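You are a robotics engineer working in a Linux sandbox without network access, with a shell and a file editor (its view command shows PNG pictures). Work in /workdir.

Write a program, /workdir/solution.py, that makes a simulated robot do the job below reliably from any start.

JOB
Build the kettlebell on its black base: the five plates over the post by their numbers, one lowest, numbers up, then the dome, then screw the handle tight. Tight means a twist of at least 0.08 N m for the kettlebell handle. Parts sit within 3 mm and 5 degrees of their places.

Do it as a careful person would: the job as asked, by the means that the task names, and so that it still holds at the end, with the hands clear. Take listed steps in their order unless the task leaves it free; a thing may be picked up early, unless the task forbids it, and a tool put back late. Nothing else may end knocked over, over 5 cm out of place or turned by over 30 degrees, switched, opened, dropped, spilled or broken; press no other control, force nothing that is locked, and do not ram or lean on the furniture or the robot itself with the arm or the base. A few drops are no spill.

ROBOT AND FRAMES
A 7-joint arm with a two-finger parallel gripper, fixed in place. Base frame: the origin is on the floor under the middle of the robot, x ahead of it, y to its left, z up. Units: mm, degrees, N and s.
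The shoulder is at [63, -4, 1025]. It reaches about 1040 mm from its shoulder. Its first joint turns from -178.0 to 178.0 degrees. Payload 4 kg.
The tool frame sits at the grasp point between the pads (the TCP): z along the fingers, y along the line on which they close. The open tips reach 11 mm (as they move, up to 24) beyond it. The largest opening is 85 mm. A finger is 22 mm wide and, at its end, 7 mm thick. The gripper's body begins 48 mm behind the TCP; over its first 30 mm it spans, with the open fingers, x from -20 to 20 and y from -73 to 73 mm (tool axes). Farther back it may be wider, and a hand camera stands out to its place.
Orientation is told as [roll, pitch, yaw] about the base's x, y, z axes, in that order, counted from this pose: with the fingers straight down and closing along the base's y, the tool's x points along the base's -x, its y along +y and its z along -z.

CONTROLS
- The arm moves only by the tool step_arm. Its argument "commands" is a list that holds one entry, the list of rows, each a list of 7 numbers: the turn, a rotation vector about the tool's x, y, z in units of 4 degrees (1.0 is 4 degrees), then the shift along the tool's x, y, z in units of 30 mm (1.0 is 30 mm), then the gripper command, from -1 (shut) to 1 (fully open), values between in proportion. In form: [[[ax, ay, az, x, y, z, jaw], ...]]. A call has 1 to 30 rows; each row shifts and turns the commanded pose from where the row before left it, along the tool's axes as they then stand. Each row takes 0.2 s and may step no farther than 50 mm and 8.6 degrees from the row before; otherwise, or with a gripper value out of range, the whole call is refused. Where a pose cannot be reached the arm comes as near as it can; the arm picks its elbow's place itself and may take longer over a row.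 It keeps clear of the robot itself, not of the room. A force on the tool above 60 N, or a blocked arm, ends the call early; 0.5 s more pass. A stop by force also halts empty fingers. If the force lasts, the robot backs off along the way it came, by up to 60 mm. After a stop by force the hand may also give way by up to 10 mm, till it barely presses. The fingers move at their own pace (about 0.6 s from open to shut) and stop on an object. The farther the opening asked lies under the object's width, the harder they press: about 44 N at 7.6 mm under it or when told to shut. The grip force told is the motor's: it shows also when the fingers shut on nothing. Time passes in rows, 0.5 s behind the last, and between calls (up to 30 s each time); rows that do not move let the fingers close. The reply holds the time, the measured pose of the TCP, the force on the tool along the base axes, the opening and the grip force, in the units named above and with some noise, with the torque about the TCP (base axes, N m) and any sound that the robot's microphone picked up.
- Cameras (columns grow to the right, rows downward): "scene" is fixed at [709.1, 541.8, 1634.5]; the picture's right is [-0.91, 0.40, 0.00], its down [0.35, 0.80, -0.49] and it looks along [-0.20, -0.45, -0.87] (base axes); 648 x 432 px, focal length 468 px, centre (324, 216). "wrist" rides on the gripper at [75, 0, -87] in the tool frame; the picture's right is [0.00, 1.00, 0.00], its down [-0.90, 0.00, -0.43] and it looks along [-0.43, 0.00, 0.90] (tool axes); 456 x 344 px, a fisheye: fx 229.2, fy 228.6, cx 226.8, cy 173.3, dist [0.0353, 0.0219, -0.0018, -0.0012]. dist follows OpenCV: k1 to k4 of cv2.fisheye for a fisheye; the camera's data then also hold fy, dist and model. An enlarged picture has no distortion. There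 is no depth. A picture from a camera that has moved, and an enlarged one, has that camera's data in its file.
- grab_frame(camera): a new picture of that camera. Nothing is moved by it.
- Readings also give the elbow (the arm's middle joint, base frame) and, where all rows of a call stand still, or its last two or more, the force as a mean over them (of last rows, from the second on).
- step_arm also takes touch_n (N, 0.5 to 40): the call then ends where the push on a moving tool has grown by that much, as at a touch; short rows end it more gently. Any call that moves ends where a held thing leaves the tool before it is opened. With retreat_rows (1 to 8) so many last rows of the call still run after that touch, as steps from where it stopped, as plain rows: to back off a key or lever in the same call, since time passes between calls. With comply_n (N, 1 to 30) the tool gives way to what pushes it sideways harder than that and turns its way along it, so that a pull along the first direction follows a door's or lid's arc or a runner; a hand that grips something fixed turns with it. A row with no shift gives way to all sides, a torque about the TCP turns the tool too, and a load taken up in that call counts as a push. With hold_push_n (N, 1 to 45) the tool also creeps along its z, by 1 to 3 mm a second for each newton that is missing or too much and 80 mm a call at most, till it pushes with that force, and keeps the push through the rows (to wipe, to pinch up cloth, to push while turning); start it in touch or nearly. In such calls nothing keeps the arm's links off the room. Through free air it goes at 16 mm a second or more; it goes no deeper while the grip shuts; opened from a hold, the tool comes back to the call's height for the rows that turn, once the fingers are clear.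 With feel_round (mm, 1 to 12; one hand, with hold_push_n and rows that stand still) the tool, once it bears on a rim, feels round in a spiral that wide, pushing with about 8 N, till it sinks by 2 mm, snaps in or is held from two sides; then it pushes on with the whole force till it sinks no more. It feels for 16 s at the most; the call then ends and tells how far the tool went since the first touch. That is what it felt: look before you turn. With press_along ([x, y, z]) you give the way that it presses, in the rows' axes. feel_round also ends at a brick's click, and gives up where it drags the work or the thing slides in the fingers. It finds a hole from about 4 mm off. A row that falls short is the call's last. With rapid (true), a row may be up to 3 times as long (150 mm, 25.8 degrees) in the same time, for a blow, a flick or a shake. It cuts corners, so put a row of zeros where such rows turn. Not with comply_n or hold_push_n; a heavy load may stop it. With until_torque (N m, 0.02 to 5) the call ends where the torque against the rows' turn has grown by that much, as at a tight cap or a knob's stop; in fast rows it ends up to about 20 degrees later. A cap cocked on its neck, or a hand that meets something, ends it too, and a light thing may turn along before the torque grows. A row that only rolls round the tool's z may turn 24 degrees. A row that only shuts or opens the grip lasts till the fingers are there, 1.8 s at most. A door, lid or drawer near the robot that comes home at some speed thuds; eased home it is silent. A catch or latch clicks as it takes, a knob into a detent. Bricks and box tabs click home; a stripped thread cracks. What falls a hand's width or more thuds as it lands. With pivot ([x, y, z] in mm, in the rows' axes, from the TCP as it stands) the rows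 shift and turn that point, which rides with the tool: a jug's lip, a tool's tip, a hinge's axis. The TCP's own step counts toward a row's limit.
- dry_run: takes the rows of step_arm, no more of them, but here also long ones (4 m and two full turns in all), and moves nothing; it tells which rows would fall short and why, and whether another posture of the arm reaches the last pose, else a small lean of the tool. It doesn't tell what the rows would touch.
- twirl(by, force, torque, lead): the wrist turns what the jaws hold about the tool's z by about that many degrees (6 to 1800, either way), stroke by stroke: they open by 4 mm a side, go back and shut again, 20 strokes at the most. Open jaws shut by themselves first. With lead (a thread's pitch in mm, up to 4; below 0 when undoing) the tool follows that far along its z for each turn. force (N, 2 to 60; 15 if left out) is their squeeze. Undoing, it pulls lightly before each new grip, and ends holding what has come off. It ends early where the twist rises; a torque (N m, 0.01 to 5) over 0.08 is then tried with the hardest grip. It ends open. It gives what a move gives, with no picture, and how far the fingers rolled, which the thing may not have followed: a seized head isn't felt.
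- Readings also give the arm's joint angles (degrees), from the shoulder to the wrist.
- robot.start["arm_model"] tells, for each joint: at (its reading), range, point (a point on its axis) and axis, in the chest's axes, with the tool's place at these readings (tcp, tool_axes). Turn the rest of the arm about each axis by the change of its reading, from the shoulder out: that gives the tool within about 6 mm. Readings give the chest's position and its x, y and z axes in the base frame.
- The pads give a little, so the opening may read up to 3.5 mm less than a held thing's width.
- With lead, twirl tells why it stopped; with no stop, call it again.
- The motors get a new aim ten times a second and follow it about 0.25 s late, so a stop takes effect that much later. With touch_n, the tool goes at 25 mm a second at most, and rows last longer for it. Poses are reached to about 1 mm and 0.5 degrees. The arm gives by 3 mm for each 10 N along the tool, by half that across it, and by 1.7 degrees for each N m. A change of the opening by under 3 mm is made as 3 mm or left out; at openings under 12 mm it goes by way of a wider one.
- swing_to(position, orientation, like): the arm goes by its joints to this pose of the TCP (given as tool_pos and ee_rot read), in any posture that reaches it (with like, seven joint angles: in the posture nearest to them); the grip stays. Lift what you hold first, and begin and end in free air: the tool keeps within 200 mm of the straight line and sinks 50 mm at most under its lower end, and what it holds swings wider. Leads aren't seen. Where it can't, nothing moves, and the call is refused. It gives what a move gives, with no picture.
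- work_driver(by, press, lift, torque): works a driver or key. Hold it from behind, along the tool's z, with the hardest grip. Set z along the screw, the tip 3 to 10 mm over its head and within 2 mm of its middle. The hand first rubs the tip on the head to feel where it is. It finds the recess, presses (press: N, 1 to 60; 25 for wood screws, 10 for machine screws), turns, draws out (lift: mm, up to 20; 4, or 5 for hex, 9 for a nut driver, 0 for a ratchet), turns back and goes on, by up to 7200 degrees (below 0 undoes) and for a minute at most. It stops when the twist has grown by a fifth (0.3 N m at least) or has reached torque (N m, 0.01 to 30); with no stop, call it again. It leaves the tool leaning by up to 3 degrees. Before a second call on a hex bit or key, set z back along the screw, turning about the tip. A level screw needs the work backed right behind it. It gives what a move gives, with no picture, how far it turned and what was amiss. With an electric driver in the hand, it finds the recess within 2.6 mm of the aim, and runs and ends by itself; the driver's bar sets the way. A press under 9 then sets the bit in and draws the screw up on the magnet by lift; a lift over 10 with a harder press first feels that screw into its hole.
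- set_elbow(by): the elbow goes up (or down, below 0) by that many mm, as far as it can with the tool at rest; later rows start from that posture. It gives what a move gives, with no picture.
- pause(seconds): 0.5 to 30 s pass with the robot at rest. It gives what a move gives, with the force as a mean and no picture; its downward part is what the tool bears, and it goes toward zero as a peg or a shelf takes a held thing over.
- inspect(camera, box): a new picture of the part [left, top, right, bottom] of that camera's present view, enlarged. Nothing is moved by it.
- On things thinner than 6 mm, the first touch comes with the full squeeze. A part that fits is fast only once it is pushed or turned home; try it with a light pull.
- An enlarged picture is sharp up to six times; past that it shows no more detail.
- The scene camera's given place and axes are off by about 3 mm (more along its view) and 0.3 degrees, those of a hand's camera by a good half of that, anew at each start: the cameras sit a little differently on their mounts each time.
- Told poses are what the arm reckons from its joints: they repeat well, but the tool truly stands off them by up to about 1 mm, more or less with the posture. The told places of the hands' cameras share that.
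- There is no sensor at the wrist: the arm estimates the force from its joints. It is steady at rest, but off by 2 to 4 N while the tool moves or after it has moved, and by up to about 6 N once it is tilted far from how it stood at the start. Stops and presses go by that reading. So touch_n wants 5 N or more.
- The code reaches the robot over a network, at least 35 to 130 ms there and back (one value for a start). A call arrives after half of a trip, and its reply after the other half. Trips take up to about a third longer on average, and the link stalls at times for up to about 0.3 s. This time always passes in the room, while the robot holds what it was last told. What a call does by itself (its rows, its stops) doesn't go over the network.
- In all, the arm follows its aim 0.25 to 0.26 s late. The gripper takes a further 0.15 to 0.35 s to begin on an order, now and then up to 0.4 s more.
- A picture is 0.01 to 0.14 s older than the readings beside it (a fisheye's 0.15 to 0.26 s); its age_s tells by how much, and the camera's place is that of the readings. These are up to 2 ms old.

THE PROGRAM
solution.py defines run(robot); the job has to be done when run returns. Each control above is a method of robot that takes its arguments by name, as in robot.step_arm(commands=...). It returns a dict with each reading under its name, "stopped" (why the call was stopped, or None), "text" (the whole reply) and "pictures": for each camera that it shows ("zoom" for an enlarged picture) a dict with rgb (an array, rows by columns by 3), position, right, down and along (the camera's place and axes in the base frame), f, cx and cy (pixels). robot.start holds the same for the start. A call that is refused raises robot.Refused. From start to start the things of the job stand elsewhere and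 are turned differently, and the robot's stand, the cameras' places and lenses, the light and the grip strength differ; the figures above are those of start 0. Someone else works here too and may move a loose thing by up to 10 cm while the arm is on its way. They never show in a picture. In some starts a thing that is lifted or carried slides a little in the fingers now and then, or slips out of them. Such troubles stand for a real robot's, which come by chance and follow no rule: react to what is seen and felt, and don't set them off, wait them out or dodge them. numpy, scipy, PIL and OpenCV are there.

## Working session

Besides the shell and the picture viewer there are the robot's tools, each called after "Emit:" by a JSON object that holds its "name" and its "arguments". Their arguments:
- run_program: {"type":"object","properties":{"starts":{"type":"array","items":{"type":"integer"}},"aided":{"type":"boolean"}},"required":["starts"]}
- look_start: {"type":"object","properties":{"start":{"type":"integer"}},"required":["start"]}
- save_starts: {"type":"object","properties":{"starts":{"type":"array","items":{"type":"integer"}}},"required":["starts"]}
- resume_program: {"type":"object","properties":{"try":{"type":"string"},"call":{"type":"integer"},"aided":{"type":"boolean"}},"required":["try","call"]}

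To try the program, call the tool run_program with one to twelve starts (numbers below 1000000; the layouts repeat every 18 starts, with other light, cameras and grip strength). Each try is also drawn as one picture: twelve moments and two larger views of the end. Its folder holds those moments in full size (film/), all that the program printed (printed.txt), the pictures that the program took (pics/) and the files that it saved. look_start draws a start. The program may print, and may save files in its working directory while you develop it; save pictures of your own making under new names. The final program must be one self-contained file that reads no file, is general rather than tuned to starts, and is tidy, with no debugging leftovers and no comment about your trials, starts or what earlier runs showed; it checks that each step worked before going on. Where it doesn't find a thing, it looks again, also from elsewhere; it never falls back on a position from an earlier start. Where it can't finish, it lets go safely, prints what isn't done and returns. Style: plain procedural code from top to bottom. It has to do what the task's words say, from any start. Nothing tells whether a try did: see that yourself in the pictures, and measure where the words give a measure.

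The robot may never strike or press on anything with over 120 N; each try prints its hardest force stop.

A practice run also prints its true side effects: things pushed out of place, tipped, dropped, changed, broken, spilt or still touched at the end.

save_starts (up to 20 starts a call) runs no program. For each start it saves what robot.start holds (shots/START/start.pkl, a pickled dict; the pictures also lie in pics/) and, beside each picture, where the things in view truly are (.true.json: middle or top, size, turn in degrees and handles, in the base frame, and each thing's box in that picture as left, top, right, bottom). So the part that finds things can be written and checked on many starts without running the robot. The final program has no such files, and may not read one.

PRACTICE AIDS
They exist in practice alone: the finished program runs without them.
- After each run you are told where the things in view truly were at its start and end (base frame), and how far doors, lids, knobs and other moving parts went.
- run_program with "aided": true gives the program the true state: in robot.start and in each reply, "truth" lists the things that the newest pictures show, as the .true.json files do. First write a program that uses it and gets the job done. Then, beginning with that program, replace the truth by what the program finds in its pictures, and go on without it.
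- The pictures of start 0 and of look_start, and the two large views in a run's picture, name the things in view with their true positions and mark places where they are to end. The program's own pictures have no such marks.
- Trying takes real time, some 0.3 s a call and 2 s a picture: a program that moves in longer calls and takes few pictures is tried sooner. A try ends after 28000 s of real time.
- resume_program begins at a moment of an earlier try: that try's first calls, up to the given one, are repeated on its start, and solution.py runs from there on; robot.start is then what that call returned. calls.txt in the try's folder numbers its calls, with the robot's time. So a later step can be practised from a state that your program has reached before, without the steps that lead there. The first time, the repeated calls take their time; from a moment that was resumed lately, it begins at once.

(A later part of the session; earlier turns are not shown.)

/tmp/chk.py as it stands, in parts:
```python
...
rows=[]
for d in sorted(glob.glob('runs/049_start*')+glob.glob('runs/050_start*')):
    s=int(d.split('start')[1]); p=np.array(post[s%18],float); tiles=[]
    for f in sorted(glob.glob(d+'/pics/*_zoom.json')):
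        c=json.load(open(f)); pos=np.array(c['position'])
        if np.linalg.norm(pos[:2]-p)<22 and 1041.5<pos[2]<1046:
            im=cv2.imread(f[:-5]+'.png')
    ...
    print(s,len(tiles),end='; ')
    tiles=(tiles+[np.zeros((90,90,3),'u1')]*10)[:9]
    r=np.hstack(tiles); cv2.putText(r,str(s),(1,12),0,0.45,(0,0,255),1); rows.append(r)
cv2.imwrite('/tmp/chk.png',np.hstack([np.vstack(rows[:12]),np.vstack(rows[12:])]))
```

Emit:
{"name": "run_program", "arguments": {"starts": [242,243,244,245,246,247,248,249,250,251,252,253]}}

```text
start 242: the program ran to its end; ended at 741 s after 437 calls; force stops 0; side effects: none; picture: runs/053_start242/film.png
truly, at the start (base frame, mm): kettlebell base middle [632.0, 142.0, 816.0], turned -88.0 degrees; red weight plate middle [502.0, -11.0, 765.0], turned -139.0 degrees; orange weight plate middle [484.0, 354.0, 765.0], turned -79.0 degrees; yellow weight plate middle [493.0, -189.0, 765.0], turned -173.0 degrees; green weight plate middle [655.0, 322.0, 765.0], turned 30.0 degrees; blue weight plate middle [485.0, 138.0, 765.0], turned -165.0 degrees; kettlebell dome middle [670.0, -6.0, 773.0], turned 28.0 degrees; kettlebell handle middle [667.0, -176.0, 776.0], turned 9.0 degrees
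truly, at the end (base frame, mm): kettlebell base middle [632.0, 141.0, 816.0], turned -88.0 degrees; red weight plate middle [632.0, 142.0, 787.0], turned -76.0 degrees; orange weight plate middle [631.0, 141.0, 797.0], turned -84.0 degrees; yellow weight plate middle [632.0, 141.0, 807.0], turned -76.0 degrees; green weight plate middle [632.0, 141.0, 817.0], turned 104.0 degrees; blue weight plate middle [631.0, 142.0, 827.0], turned 104.0 degrees; kettlebell dome middle [632.0, 142.0, 845.0], turned 49.0 degrees; kettlebell handle middle [632.0, 141.0, 911.0], turned -11.0 degrees
truly, parts that move: top left drawer unit drawer slides from 0 (shut) to 455 (open) mm: 0 at the start, 0 to 0 on the way, 0 at the end; second left drawer unit drawer slides from 0 (shut) to 455 (open) mm: 0 at the start, 0 to 0 on the way, 0 at the end; third left drawer unit drawer slides from 0 (shut) to 455 (open) mm: 0 at the start, 0 to 0 on the way, 0 at the end; left counter cupboard door turns from 0 (shut) to 108 (open) degrees: 0 at the start, 0 to 0 on the way, 0 at the end
stack plate 2: the part slipped out of the fingers
stack plate 2: the part slipped out of the fingers
stack plate 3: the part slipped out of the fingers
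stack plate 3: the part slipped out of the fingers
The kettlebell is built.

start 243: the program ran to its end; ended at 594 s after 340 calls; force stops 0; side effects: none; picture: runs/053_start243/film.png
truly, at the start (base frame, mm): kettlebell base middle [624.0, 80.0, 816.0], turned -79.0 degrees; red weight plate middle [553.0, -65.0, 765.0], turned -26.0 degrees; orange weight plate middle [528.0, 308.0, 765.0], turned 18.0 degrees; yellow weight plate middle [481.0, -251.0, 765.0], turned -173.0 degrees; green weight plate middle [692.0, 226.0, 765.0], turned -174.0 degrees; blue weight plate middle [490.0, 85.0, 765.0], turned -84.0 degrees; kettlebell dome middle [746.0, -119.0, 773.0], turned -4.0 degrees; kettlebell handle middle [641.0, -252.0, 776.0], turned -49.0 degrees
truly, at the end (base frame, mm): kettlebell base middle [624.0, 80.0, 816.0], turned -80.0 degrees; red weight plate middle [624.0, 80.0, 787.0], turned -82.0 degrees; orange weight plate middle [625.0, 80.0, 797.0], turned -83.0 degrees; yellow weight plate middle [624.0, 80.0, 807.0], turned -83.0 degrees; green weight plate middle [624.0, 80.0, 817.0], turned 98.0 degrees; blue weight plate middle [624.0, 80.0, 827.0], turned -84.0 degrees; kettlebell dome middle [623.0, 80.0, 845.0], turned 9.0 degrees; kettlebell handle middle [624.0, 80.0, 911.0], turned 2.0 degrees
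truly, parts that move: top left drawer unit drawer slides from 0 (shut) to 455 (open) mm: 0 at the start, 0 to 0 on the way, 0 at the end; second left drawer unit drawer slides from 0 (shut) to 455 (open) mm: 0 at the start, 0 to 0 on the way, 0 at the end; dial turns from 0 (shut) to 355 (open) degrees: 0 at the start, 0 to 0 on the way, 0 at the end; third left drawer unit drawer slides from 0 (shut) to 455 (open) mm: 0 at the start, 0 to 0 on the way, 0 at the end; left counter cupboard door turns from 0 (shut) to 108 (open) degrees: 0 at the start, 0 to 0 on the way, 0 at the end; spray bottle trigger turns from 0 (shut) to 20 (open) degrees: -0 at the start, -0 to -0 on the way, -0 at the end
The kettlebell is built.

start 244: the program ran to its end; ended at 543 s after 319 calls; force stops 0; side effects: none; picture: runs/053_start244/film.png
truly, at the start (base frame, mm): kettlebell base middle [681.0, 183.0, 816.0], turned -153.0 degrees; red weight plate middle [511.0, 75.0, 765.0], turned -96.0 degrees; orange weight plate middle [528.0, 395.0, 765.0], turned 36.0 degrees; yellow weight plate middle [505.0, -154.0, 765.0], turned 139.0 degrees; green weight plate middle [694.0, 343.0, 765.0], turned -83.0 degrees; blue weight plate middle [484.0, 224.0, 765.0], turned -91.0 degrees; kettlebell dome middle [650.0, 27.0, 773.0], turned 157.0 degrees; kettlebell handle middle [742.0, -112.0, 813.0], turned 0.0 degrees; top left drawer unit drawer middle [639.0, 200.0, 648.0], slid to 0.0 (shut 0.0, open 455.0)
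truly, at the end (base frame, mm): kettlebell base middle [681.0, 183.0, 816.0], turned -154.0 degrees; red weight plate middle [682.0, 183.0, 787.0], turned -74.0 degrees; orange weight plate middle [681.0, 184.0, 797.0], turned -74.0 degrees; yellow weight plate middle [682.0, 184.0, 807.0], turned 105.0 degrees; green weight plate middle [682.0, 183.0, 817.0], turned -74.0 degrees; blue weight plate middle [682.0, 183.0, 827.0], turned -74.0 degrees; kettlebell dome middle [682.0, 183.0, 845.0], turned 170.0 degrees; kettlebell handle middle [681.0, 183.0, 911.0], turned 15.0 degrees
truly, parts that move: top left drawer unit drawer slides from 0 (shut) to 455 (open) mm: 0 at the start, 0 to 0 on the way, 0 at the end; second left drawer unit drawer slides from 0 (shut) to 455 (open) mm: 0 at the start, 0 to 0 on the way, 0 at the end; dial turns from 0 (shut) to 355 (open) degrees: 0 at the start, 0 to 0 on the way, 0 at the end; third left drawer unit drawer slides from 0 (shut) to 455 (open) mm: 0 at the start, 0 to 0 on the way, 0 at the end; left counter cupboard door turns from 0 (shut) to 108 (open) degrees: 0 at the start, 0 to 0 on the way, 0 at the end; spray bottle trigger turns from 0 (shut) to 20 (open) degrees: -0 at the start, -0 to -0 on the way, -0 at the end
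The kettlebell is built.

start 245: the program ran to its end; ended at 579 s after 337 calls; force stops 0; side effects: none; picture: runs/053_start245/film.png
truly, at the start (base frame, mm): kettlebell base middle [616.0, 135.0, 816.0], turned -101.0 degrees; red weight plate middle [449.0, 54.0, 765.0], turned 32.0 degrees; orange weight plate middle [441.0, 325.0, 765.0], turned -97.0 degrees; yellow weight plate middle [465.0, -151.0, 765.0], turned -139.0 degrees; green weight plate middle [645.0, 322.0, 765.0], turned 5.0 degrees; blue weight plate middle [434.0, 196.0, 765.0], turned -92.0 degrees; kettlebell dome middle [635.0, -4.0, 773.0], turned -88.0 degrees; kettlebell handle middle [647.0, -133.0, 776.0], turned 2.0 degrees; kitchen timer middle [842.0, 182.0, 1177.0], turned -90.0 degrees; top left drawer unit drawer middle [589.0, 150.0, 648.0], slid to 0.0 (shut 0.0, open 455.0); tea tin middle [852.0, 22.0, 1216.0], turned -80.0 degrees; tea towel middle [821.0, 163.0, 763.0], its own corners [[707.0, -4.0, 761.0], [711.0, -3.0, 763.0], [710.0, 4.0, 764.0], [710.0, 9.0, 766.0]], 26% lying open; lid middle [852.0, 22.0, 1267.0], turned -80.0 degrees
truly, at the end (base frame, mm): red weight plate middle [616.0, 135.0, 787.0], turned 103.0 degrees; orange weight plate middle [617.0, 135.0, 797.0], turned -78.0 degrees; yellow weight plate middle [617.0, 135.0, 807.0], turned -76.0 degrees; green weight plate middle [617.0, 135.0, 817.0], turned -76.0 degrees; blue weight plate middle [617.0, 134.0, 827.0], turned -77.0 degrees; kettlebell dome middle [617.0, 135.0, 845.0], turned -75.0 degrees; kettlebell handle middle [617.0, 135.0, 911.0], turned -2.0 degrees
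truly, parts that move: top left drawer unit drawer slides from 0 (shut) to 455 (open) mm: 0 at the start, 0 to 0 on the way, 0 at the end; second left drawer unit drawer slides from 0 (shut) to 455 (open) mm: 0 at the start, 0 to 0 on the way, 0 at the end; third left drawer unit drawer slides from 0 (shut) to 455 (open) mm: 0 at the start, 0 to 0 on the way, 0 at the end; spray bottle trigger turns from 0 (shut) to 20 (open) degrees: -0 at the start, -0 to -0 on the way, -0 at the end
The kettlebell is built.

start 246: the program ran to its end; ended at 635 s after 346 calls; force stops 0; side effects: none; picture: runs/053_start246/film.png
truly, at the start (base frame, mm): kettlebell base middle [598.0, 200.0, 816.0], turned -88.0 degrees; red weight plate middle [484.0, 73.0, 765.0], turned -86.0 degrees; orange weight plate middle [445.0, 354.0, 765.0], turned 103.0 degrees; yellow weight plate middle [450.0, -100.0, 765.0], turned 173.0 degrees; green weight plate middle [610.0, 344.0, 765.0], turned 76.0 degrees; blue weight plate middle [460.0, 211.0, 765.0], turned 173.0 degrees; kettlebell dome middle [625.0, 54.0, 773.0], turned 174.0 degrees; kettlebell handle middle [601.0, -93.0, 776.0], turned 108.0 degrees
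truly, at the end (base frame, mm): red weight plate middle [624.0, 146.0, 787.0], turned -77.0 degrees; orange weight plate middle [625.0, 146.0, 797.0], turned 104.0 degrees; yellow weight plate middle [625.0, 147.0, 807.0], turned -76.0 degrees; green weight plate middle [625.0, 145.0, 817.0], turned 103.0 degrees; blue weight plate middle [624.0, 146.0, 827.0], turned 103.0 degrees; kettlebell dome middle [624.0, 146.0, 845.0], turned 145.0 degrees; kettlebell handle middle [624.0, 146.0, 911.0], turned 170.0 degrees
truly, parts that move: top left drawer unit drawer slides from 0 (shut) to 455 (open) mm: 0 at the start, 0 to 0 on the way, 0 at the end; second left drawer unit drawer slides from 0 (shut) to 455 (open) mm: 0 at the start, 0 to 0 on the way, 0 at the end; third left drawer unit drawer slides from 0 (shut) to 455 (open) mm: 0 at the start, 0 to 0 on the way, 0 at the end; spray bottle trigger turns from 0 (shut) to 20 (open) degrees: -0 at the start, -0 to -0 on the way, -0 at the end
stack plate 2: the part slipped out of the fingers
The kettlebell is built.

start 247: the program ran to its end; ended at 547 s after 316 calls; force stops 0; side effects: none; picture: runs/053_start247/film.png
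truly, at the start (base frame, mm): kettlebell base middle [686.0, 75.0, 816.0], turned -96.0 degrees; red weight plate middle [506.0, 3.0, 765.0], turned 95.0 degrees; orange weight plate middle [555.0, 299.0, 765.0], turned -85.0 degrees; yellow weight plate middle [534.0, -238.0, 765.0], turned -46.0 degrees; green weight plate middle [709.0, 256.0, 765.0], turned 80.0 degrees; blue weight plate middle [550.0, 156.0, 765.0], turned 81.0 degrees; kettlebell dome middle [657.0, -41.0, 773.0], turned 1.0 degrees; kettlebell handle middle [710.0, -219.0, 776.0], turned 47.0 degrees
truly, at the end (base frame, mm): red weight plate middle [688.0, 74.0, 787.0], turned 93.0 degrees; orange weight plate middle [688.0, 74.0, 797.0], turned -86.0 degrees; yellow weight plate middle [687.0, 75.0, 807.0], turned -86.0 degrees; green weight plate middle [687.0, 75.0, 817.0], turned 94.0 degrees; blue weight plate middle [687.0, 75.0, 827.0], turned 94.0 degrees; kettlebell dome middle [687.0, 74.0, 845.0], turned 5.0 degrees; kettlebell handle middle [687.0, 74.0, 911.0], turned -30.0 degrees
truly, parts that move: top left drawer unit drawer slides from 0 (shut) to 455 (open) mm: 0 at the start, 0 to 0 on the way, 0 at the end; second left drawer unit drawer slides from 0 (shut) to 455 (open) mm: 0 at the start, 0 to 0 on the way, 0 at the end; third left drawer unit drawer slides from 0 (shut) to 455 (open) mm: 0 at the start, 0 to 0 on the way, 0 at the end; left counter cupboard door turns from 0 (shut) to 108 (open) degrees: 0 at the start, 0 to 0 on the way, 0 at the end; spray bottle trigger turns from 0 (shut) to 20 (open) degrees: -0 at the start, -0 to -0 on the way, -0 at the end
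The kettlebell is built.

start 248: the program ran to its end; ended at 625 s after 343 calls; force stops 0; side effects: none; picture: runs/053_start248/film.png
truly, at the start (base frame, mm): kettlebell base middle [730.0, 87.0, 816.0], turned 121.0 degrees; red weight plate middle [546.0, -64.0, 765.0], turned -104.0 degrees; orange weight plate middle [532.0, 307.0, 765.0], turned -97.0 degrees; yellow weight plate middle [565.0, -252.0, 765.0], turned -17.0 degrees; green weight plate middle [696.0, 255.0, 765.0], turned 21.0 degrees; blue weight plate middle [542.0, 96.0, 765.0], turned -84.0 degrees; kettlebell dome middle [719.0, -59.0, 773.0], turned -10.0 degrees; kettlebell handle middle [726.0, -170.0, 776.0], turned -160.0 degrees
truly, at the end (base frame, mm): red weight plate middle [730.0, 86.0, 787.0], turned -84.0 degrees; orange weight plate middle [730.0, 87.0, 797.0], turned -82.0 degrees; yellow weight plate middle [730.0, 87.0, 807.0], turned 97.0 degrees; green weight plate middle [730.0, 87.0, 817.0], turned -83.0 degrees; blue weight plate middle [730.0, 86.0, 827.0], turned -84.0 degrees; kettlebell dome middle [730.0, 86.0, 845.0], turned 7.0 degrees; kettlebell handle middle [730.0, 87.0, 911.0], turned -176.0 degrees
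truly, parts that move: top left drawer unit drawer slides from 0 (shut) to 455 (open) mm: 0 at the start, 0 to 0 on the way, 0 at the end; second left drawer unit drawer slides from 0 (shut) to 455 (open) mm: 0 at the start, 0 to 0 on the way, 0 at the end; third left drawer unit drawer slides from 0 (shut) to 455 (open) mm: 0 at the start, 0 to 0 on the way, 0 at the end; left counter cupboard door turns from 0 (shut) to 108 (open) degrees: 0 at the start, 0 to 0 on the way, 0 at the end
stack plate 1: the part slipped out of the fingers
stack plate 5: the part slipped out of the fingers
The kettlebell is built.

start 249: the program ran to its end; ended at 577 s after 346 calls; force stops 0; side effects: none; picture: runs/053_start249/film.png
truly, at the start (base frame, mm): kettlebell base middle [687.0, 166.0, 816.0], turned 20.0 degrees; red weight plate middle [530.0, 66.0, 765.0], turned 99.0 degrees; orange weight plate middle [485.0, 350.0, 765.0], turned -93.0 degrees; yellow weight plate middle [503.0, -99.0, 765.0], turned -38.0 degrees; green weight plate middle [622.0, 304.0, 765.0], turned -93.0 degrees; blue weight plate middle [479.0, 226.0, 765.0], turned 3.0 degrees; kettlebell dome middle [680.0, 37.0, 773.0], turned -92.0 degrees; kettlebell handle middle [676.0, -101.0, 776.0], turned 165.0 degrees
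truly, at the end (base frame, mm): kettlebell base middle [686.0, 166.0, 816.0], turned 19.0 degrees; red weight plate middle [686.0, 165.0, 787.0], turned 104.0 degrees; orange weight plate middle [687.0, 166.0, 797.0], turned -76.0 degrees; yellow weight plate middle [686.0, 166.0, 807.0], turned -75.0 degrees; green weight plate middle [686.0, 165.0, 817.0], turned -76.0 degrees; blue weight plate middle [686.0, 167.0, 827.0], turned -76.0 degrees; kettlebell dome middle [687.0, 166.0, 845.0], turned -87.0 degrees; kettlebell handle middle [686.0, 166.0, 911.0], turned -172.0 degrees
truly, parts that move: top left drawer unit drawer slides from 0 (shut) to 455 (open) mm: 0 at the start, 0 to 0 on the way, 0 at the end; second left drawer unit drawer slides from 0 (shut) to 455 (open) mm: 0 at the start, 0 to 0 on the way, 0 at the end; third left drawer unit drawer slides from 0 (shut) to 455 (open) mm: 0 at the start, 0 to 0 on the way, 0 at the end; spray bottle trigger turns from 0 (shut) to 20 (open) degrees: -0 at the start, -0 to -0 on the way, -0 at the end
start the handle on its thread: the part slipped out of the fingers
The kettlebell is built.

start 250: the program ran to its end; ended at 627 s after 356 calls; force stops 0; side effects: none; picture: runs/053_start250/film.png
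truly, at the start (base frame, mm): kettlebell base middle [675.0, 175.0, 816.0], turned -87.0 degrees; red weight plate middle [510.0, 70.0, 765.0], turned -26.0 degrees; orange weight plate middle [485.0, 397.0, 765.0], turned -156.0 degrees; yellow weight plate middle [478.0, -142.0, 765.0], turned -143.0 degrees; green weight plate middle [670.0, 361.0, 765.0], turned -68.0 degrees; blue weight plate middle [509.0, 212.0, 765.0], turned 4.0 degrees; kettlebell dome middle [661.0, 26.0, 773.0], turned 120.0 degrees; kettlebell handle middle [646.0, -136.0, 776.0], turned -170.0 degrees
truly, at the end (base frame, mm): kettlebell base middle [674.0, 175.0, 816.0], turned -88.0 degrees; red weight plate middle [675.0, 175.0, 787.0], turned -75.0 degrees; orange weight plate middle [674.0, 175.0, 797.0], turned 103.0 degrees; yellow weight plate middle [674.0, 175.0, 807.0], turned -74.0 degrees; green weight plate middle [674.0, 175.0, 817.0], turned -74.0 degrees; blue weight plate middle [674.0, 175.0, 827.0], turned -76.0 degrees; kettlebell dome middle [674.0, 175.0, 845.0], turned 132.0 degrees; kettlebell handle middle [674.0, 175.0, 911.0], turned 160.0 degrees
truly, parts that move: top left drawer unit drawer slides from 0 (shut) to 455 (open) mm: 0 at the start, 0 to 0 on the way, 0 at the end; second left drawer unit drawer slides from 0 (shut) to 455 (open) mm: 0 at the start, 0 to 0 on the way, 0 at the end; dial turns from 0 (shut) to 355 (open) degrees: 0 at the start, 0 to 0 on the way, 0 at the end; third left drawer unit drawer slides from 0 (shut) to 455 (open) mm: 0 at the start, 0 to 0 on the way, 0 at the end; left counter cupboard door turns from 0 (shut) to 108 (open) degrees: 0 at the start, 0 to 0 on the way, 0 at the end
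stack plate 4: the part slipped out of the fingers
The kettlebell is built.

start 251: the program ran to its end; ended at 803 s after 462 calls; force stops 0; side effects: none; picture: runs/053_start251/film.png
truly, at the start (base frame, mm): kettlebell base middle [714.0, 180.0, 816.0], turned -84.0 degrees; red weight plate middle [544.0, 78.0, 765.0], turned -123.0 degrees; orange weight plate middle [565.0, 409.0, 765.0], turned 72.0 degrees; yellow weight plate middle [529.0, -140.0, 765.0], turned -93.0 degrees; green weight plate middle [729.0, 348.0, 765.0], turned -99.0 degrees; blue weight plate middle [552.0, 252.0, 765.0], turned -77.0 degrees; kettlebell dome middle [718.0, 46.0, 773.0], turned -113.0 degrees; kettlebell handle middle [689.0, -129.0, 776.0], turned 117.0 degrees
truly, at the end (base frame, mm): kettlebell base middle [714.0, 180.0, 816.0], turned -85.0 degrees; red weight plate middle [714.0, 180.0, 787.0], turned -75.0 degrees; orange weight plate middle [713.0, 179.0, 797.0], turned 104.0 degrees; yellow weight plate middle [714.0, 179.0, 807.0], turned -76.0 degrees; green weight plate middle [714.0, 179.0, 817.0], turned -76.0 degrees; blue weight plate middle [714.0, 180.0, 827.0], turned -76.0 degrees; kettlebell dome middle [713.0, 180.0, 845.0], turned -93.0 degrees; kettlebell handle middle [714.0, 180.0, 911.0], turned -168.0 degrees
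truly, parts that move: top left drawer unit drawer slides from 0 (shut) to 455 (open) mm: 0 at the start, 0 to 0 on the way, 0 at the end; second left drawer unit drawer slides from 0 (shut) to 455 (open) mm: 0 at the start, 0 to 0 on the way, 0 at the end; third left drawer unit drawer slides from 0 (shut) to 455 (open) mm: 0 at the start, 0 to 0 on the way, 0 at the end; left counter cupboard door turns from 0 (shut) to 108 (open) degrees: 0 at the start, 0 to 0 on the way, 0 at the end
stack plate 1: the part slipped out of the fingers
stack plate 2: the part slipped out of the fingers
stack plate 4: the part slipped out of the fingers
put on the dome: the part slipped out of the fingers
put on the dome: the part slipped out of the fingers
The kettlebell is built.

start 252: the program ran to its end; ended at 628 s after 379 calls; force stops 0; side effects: none; picture: runs/053_start252/film.png
truly, at the start (base frame, mm): kettlebell base middle [674.0, 41.0, 816.0], turned 17.0 degrees; red weight plate middle [540.0, -15.0, 765.0], turned -79.0 degrees; orange weight plate middle [535.0, 317.0, 765.0], turned -15.0 degrees; yellow weight plate middle [550.0, -184.0, 765.0], turned -102.0 degrees; green weight plate middle [681.0, 318.0, 765.0], turned 94.0 degrees; blue weight plate middle [625.0, 182.0, 765.0], turned 1.0 degrees; kettlebell dome middle [687.0, -85.0, 773.0], turned -179.0 degrees; kettlebell handle middle [759.0, -201.0, 776.0], turned 159.0 degrees
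truly, at the end (base frame, mm): red weight plate middle [674.0, 41.0, 787.0], turned -88.0 degrees; orange weight plate middle [673.0, 41.0, 797.0], turned -87.0 degrees; yellow weight plate middle [673.0, 41.0, 807.0], turned -87.0 degrees; green weight plate middle [673.0, 41.0, 817.0], turned 93.0 degrees; blue weight plate middle [674.0, 42.0, 827.0], turned -87.0 degrees; kettlebell dome middle [674.0, 41.0, 845.0], turned -170.0 degrees; kettlebell handle middle [674.0, 41.0, 911.0], turned -176.0 degrees
truly, parts that move: top left drawer unit drawer slides from 0 (shut) to 455 (open) mm: 0 at the start, 0 to 0 on the way, 0 at the end; second left drawer unit drawer slides from 0 (shut) to 455 (open) mm: 0 at the start, 0 to 0 on the way, 0 at the end; dial turns from 0 (shut) to 355 (open) degrees: 0 at the start, 0 to 0 on the way, 0 at the end; third left drawer unit drawer slides from 0 (shut) to 455 (open) mm: 0 at the start, 0 to 0 on the way, 0 at the end; spray bottle trigger turns from 0 (shut) to 20 (open) degrees: -0 at the start, -0 to -0 on the way, -0 at the end
stack plate 4: the part slipped out of the fingers
stack plate 4: 4 is not under the fingers
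start the handle on its thread: the part slipped out of the fingers
start the handle on its thread: the part slipped out of the fingers
The kettlebell is built.

start 253: the program ran to its end; ended at 626 s after 373 calls; force stops 0; side effects: none; picture: runs/053_start253/film.png
truly, at the start (base frame, mm): kettlebell base middle [638.0, 78.0, 816.0], turned 77.0 degrees; red weight plate middle [452.0, -105.0, 765.0], turned -121.0 degrees; orange weight plate middle [396.0, 262.0, 765.0], turned -102.0 degrees; yellow weight plate middle [458.0, -270.0, 765.0], turned -104.0 degrees; green weight plate middle [602.0, 242.0, 765.0], turned 66.0 degrees; blue weight plate middle [439.0, 91.0, 765.0], turned -59.0 degrees; kettlebell dome middle [605.0, -140.0, 773.0], turned -73.0 degrees; kettlebell handle middle [615.0, -227.0, 776.0], turned -170.0 degrees
truly, at the end (base frame, mm): kettlebell base middle [639.0, 78.0, 816.0], turned 76.0 degrees; red weight plate middle [640.0, 77.0, 787.0], turned -81.0 degrees; orange weight plate middle [639.0, 77.0, 797.0], turned -82.0 degrees; yellow weight plate middle [640.0, 78.0, 807.0], turned -83.0 degrees; green weight plate middle [639.0, 78.0, 817.0], turned 97.0 degrees; blue weight plate middle [639.0, 78.0, 827.0], turned -83.0 degrees; kettlebell dome middle [639.0, 78.0, 845.0], turned -53.0 degrees; kettlebell handle middle [639.0, 78.0, 911.0], turned -178.0 degrees
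truly, parts that move: top left drawer unit drawer slides from 0 (shut) to 455 (open) mm: 0 at the start, 0 to 0 on the way, 0 at the end; second left drawer unit drawer slides from 0 (shut) to 455 (open) mm: 0 at the start, 0 to 0 on the way, 0 at the end; dial turns from 0 (shut) to 355 (open) degrees: 0 at the start, 0 to 0 on the way, 0 at the end; third left drawer unit drawer slides from 0 (shut) to 455 (open) mm: 0 at the start, 0 to 0 on the way, 0 at the end; water cooler cool paddle turns from 0 (shut) to 22 (open) degrees: -0 at the start, -0 to -0 on the way, -0 at the end
stack plate 1: the part slipped out of the fingers
The kettlebell is built.
```

```bash
cd /workdir; sed -e "s#glob.glob('runs/049_start\*')+glob.glob('runs/050_start\*')#glob.glob('runs/053_start*')#" -e 's/1041.5<pos/1040.3<pos/' -e 's/rows\[:12\]/rows[:6]/; s/rows\[12:\]/rows[6:]/' -e 's/\*10)\[:9\]/*10)[:10]/' -e 's/p=np.array(post\[s%18\],float)/p=np.array((624,146) if s==246 else post[s%18],float)/' /tmp/chk.py > /tmp/chk2.py; python /tmp/chk2.py; echo; cat runs/053_*/printed.txt | sed 's/^[^:]*: //' | sort | uniq -c; grep -l slipped runs/053_*/printed.txt | wc -l; cmp solution.py runs/053_start253/solution.py && echo same
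```

```text
242 9; 243 8; 244 8; 245 8; 246 9; 247 9; 248 8; 249 10; 250 9; 251 8; 252 9; 253 8; 
      1 4 is not under the fingers
     12 The kettlebell is built.
     18 the part slipped out of the fingers
8
same
```

View /tmp/chk.png

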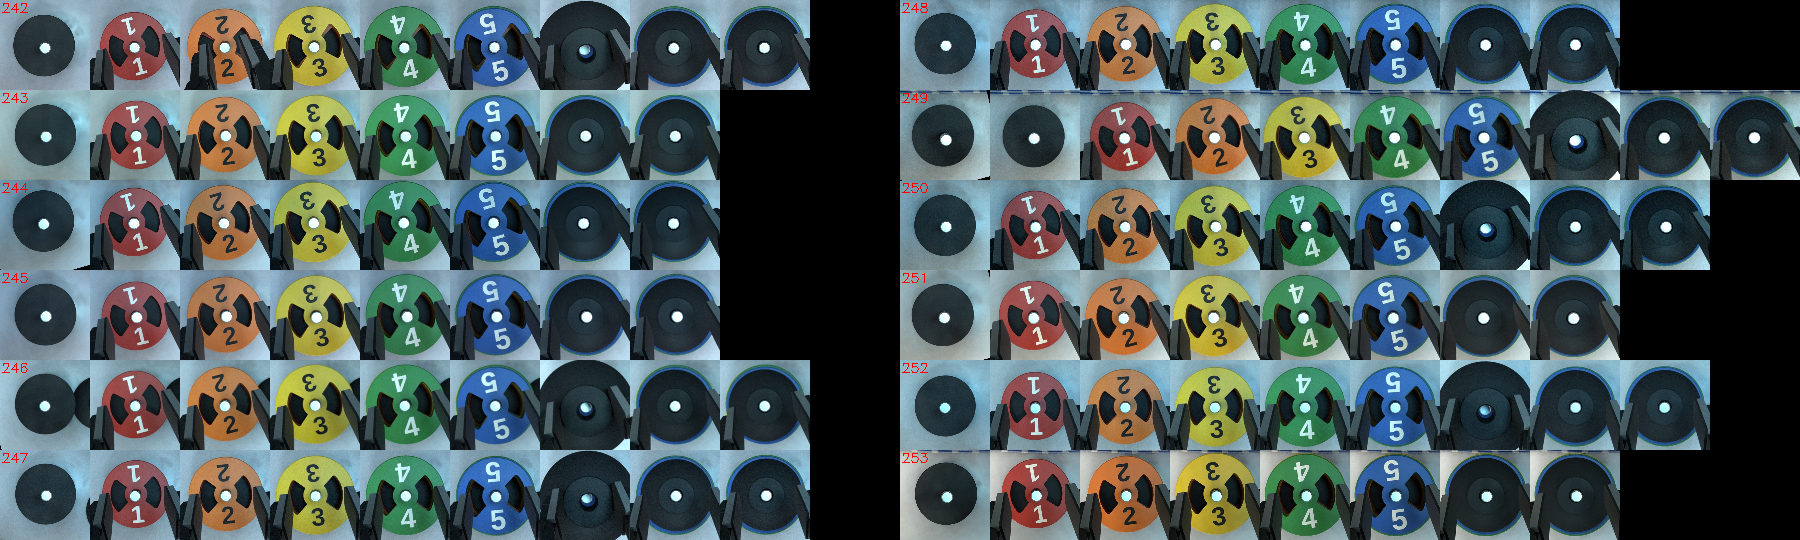

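View /workdir/runs/053_start246/film.png

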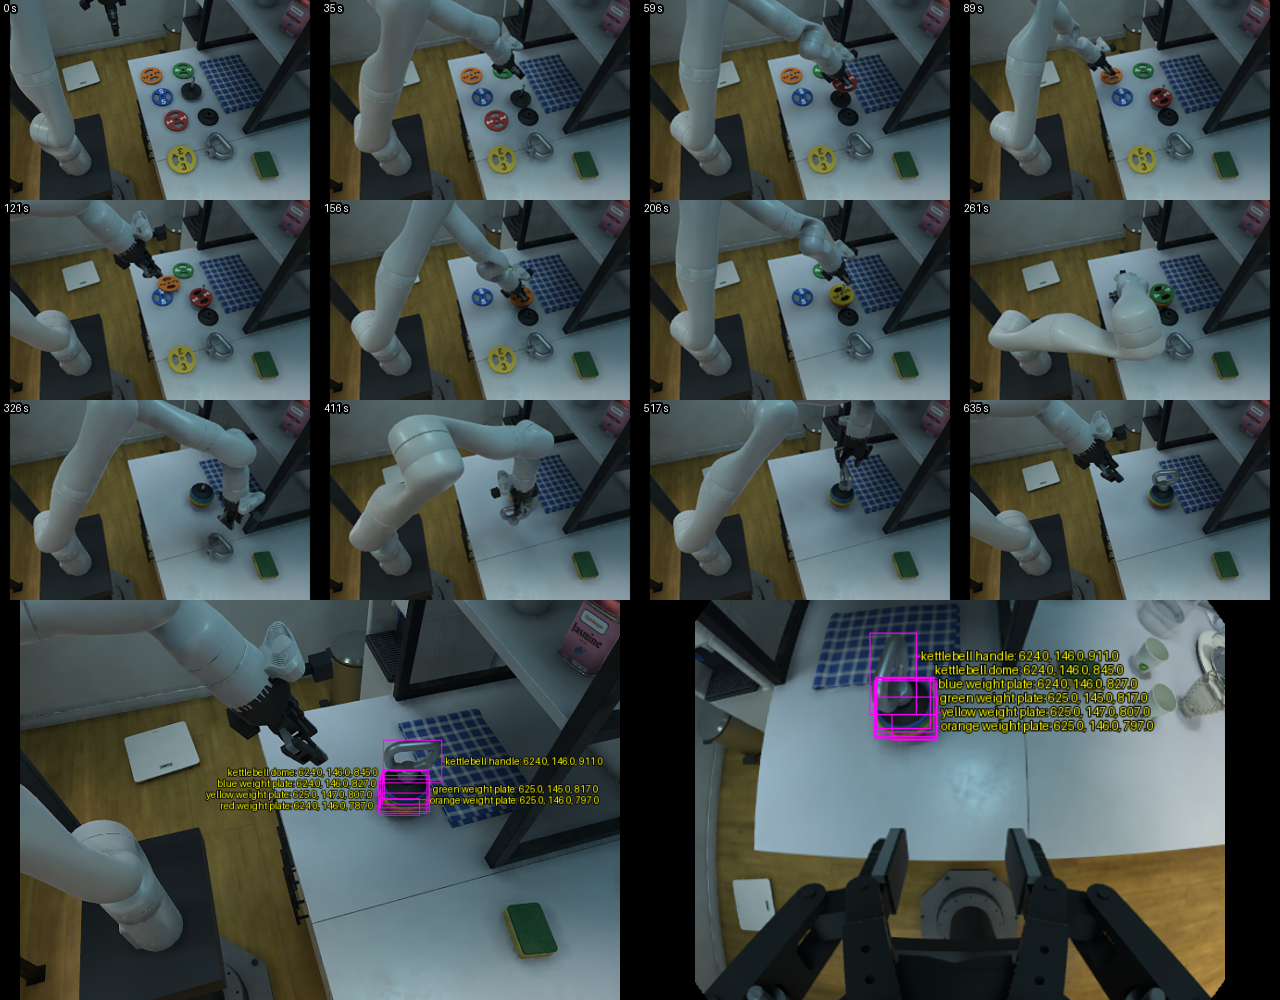

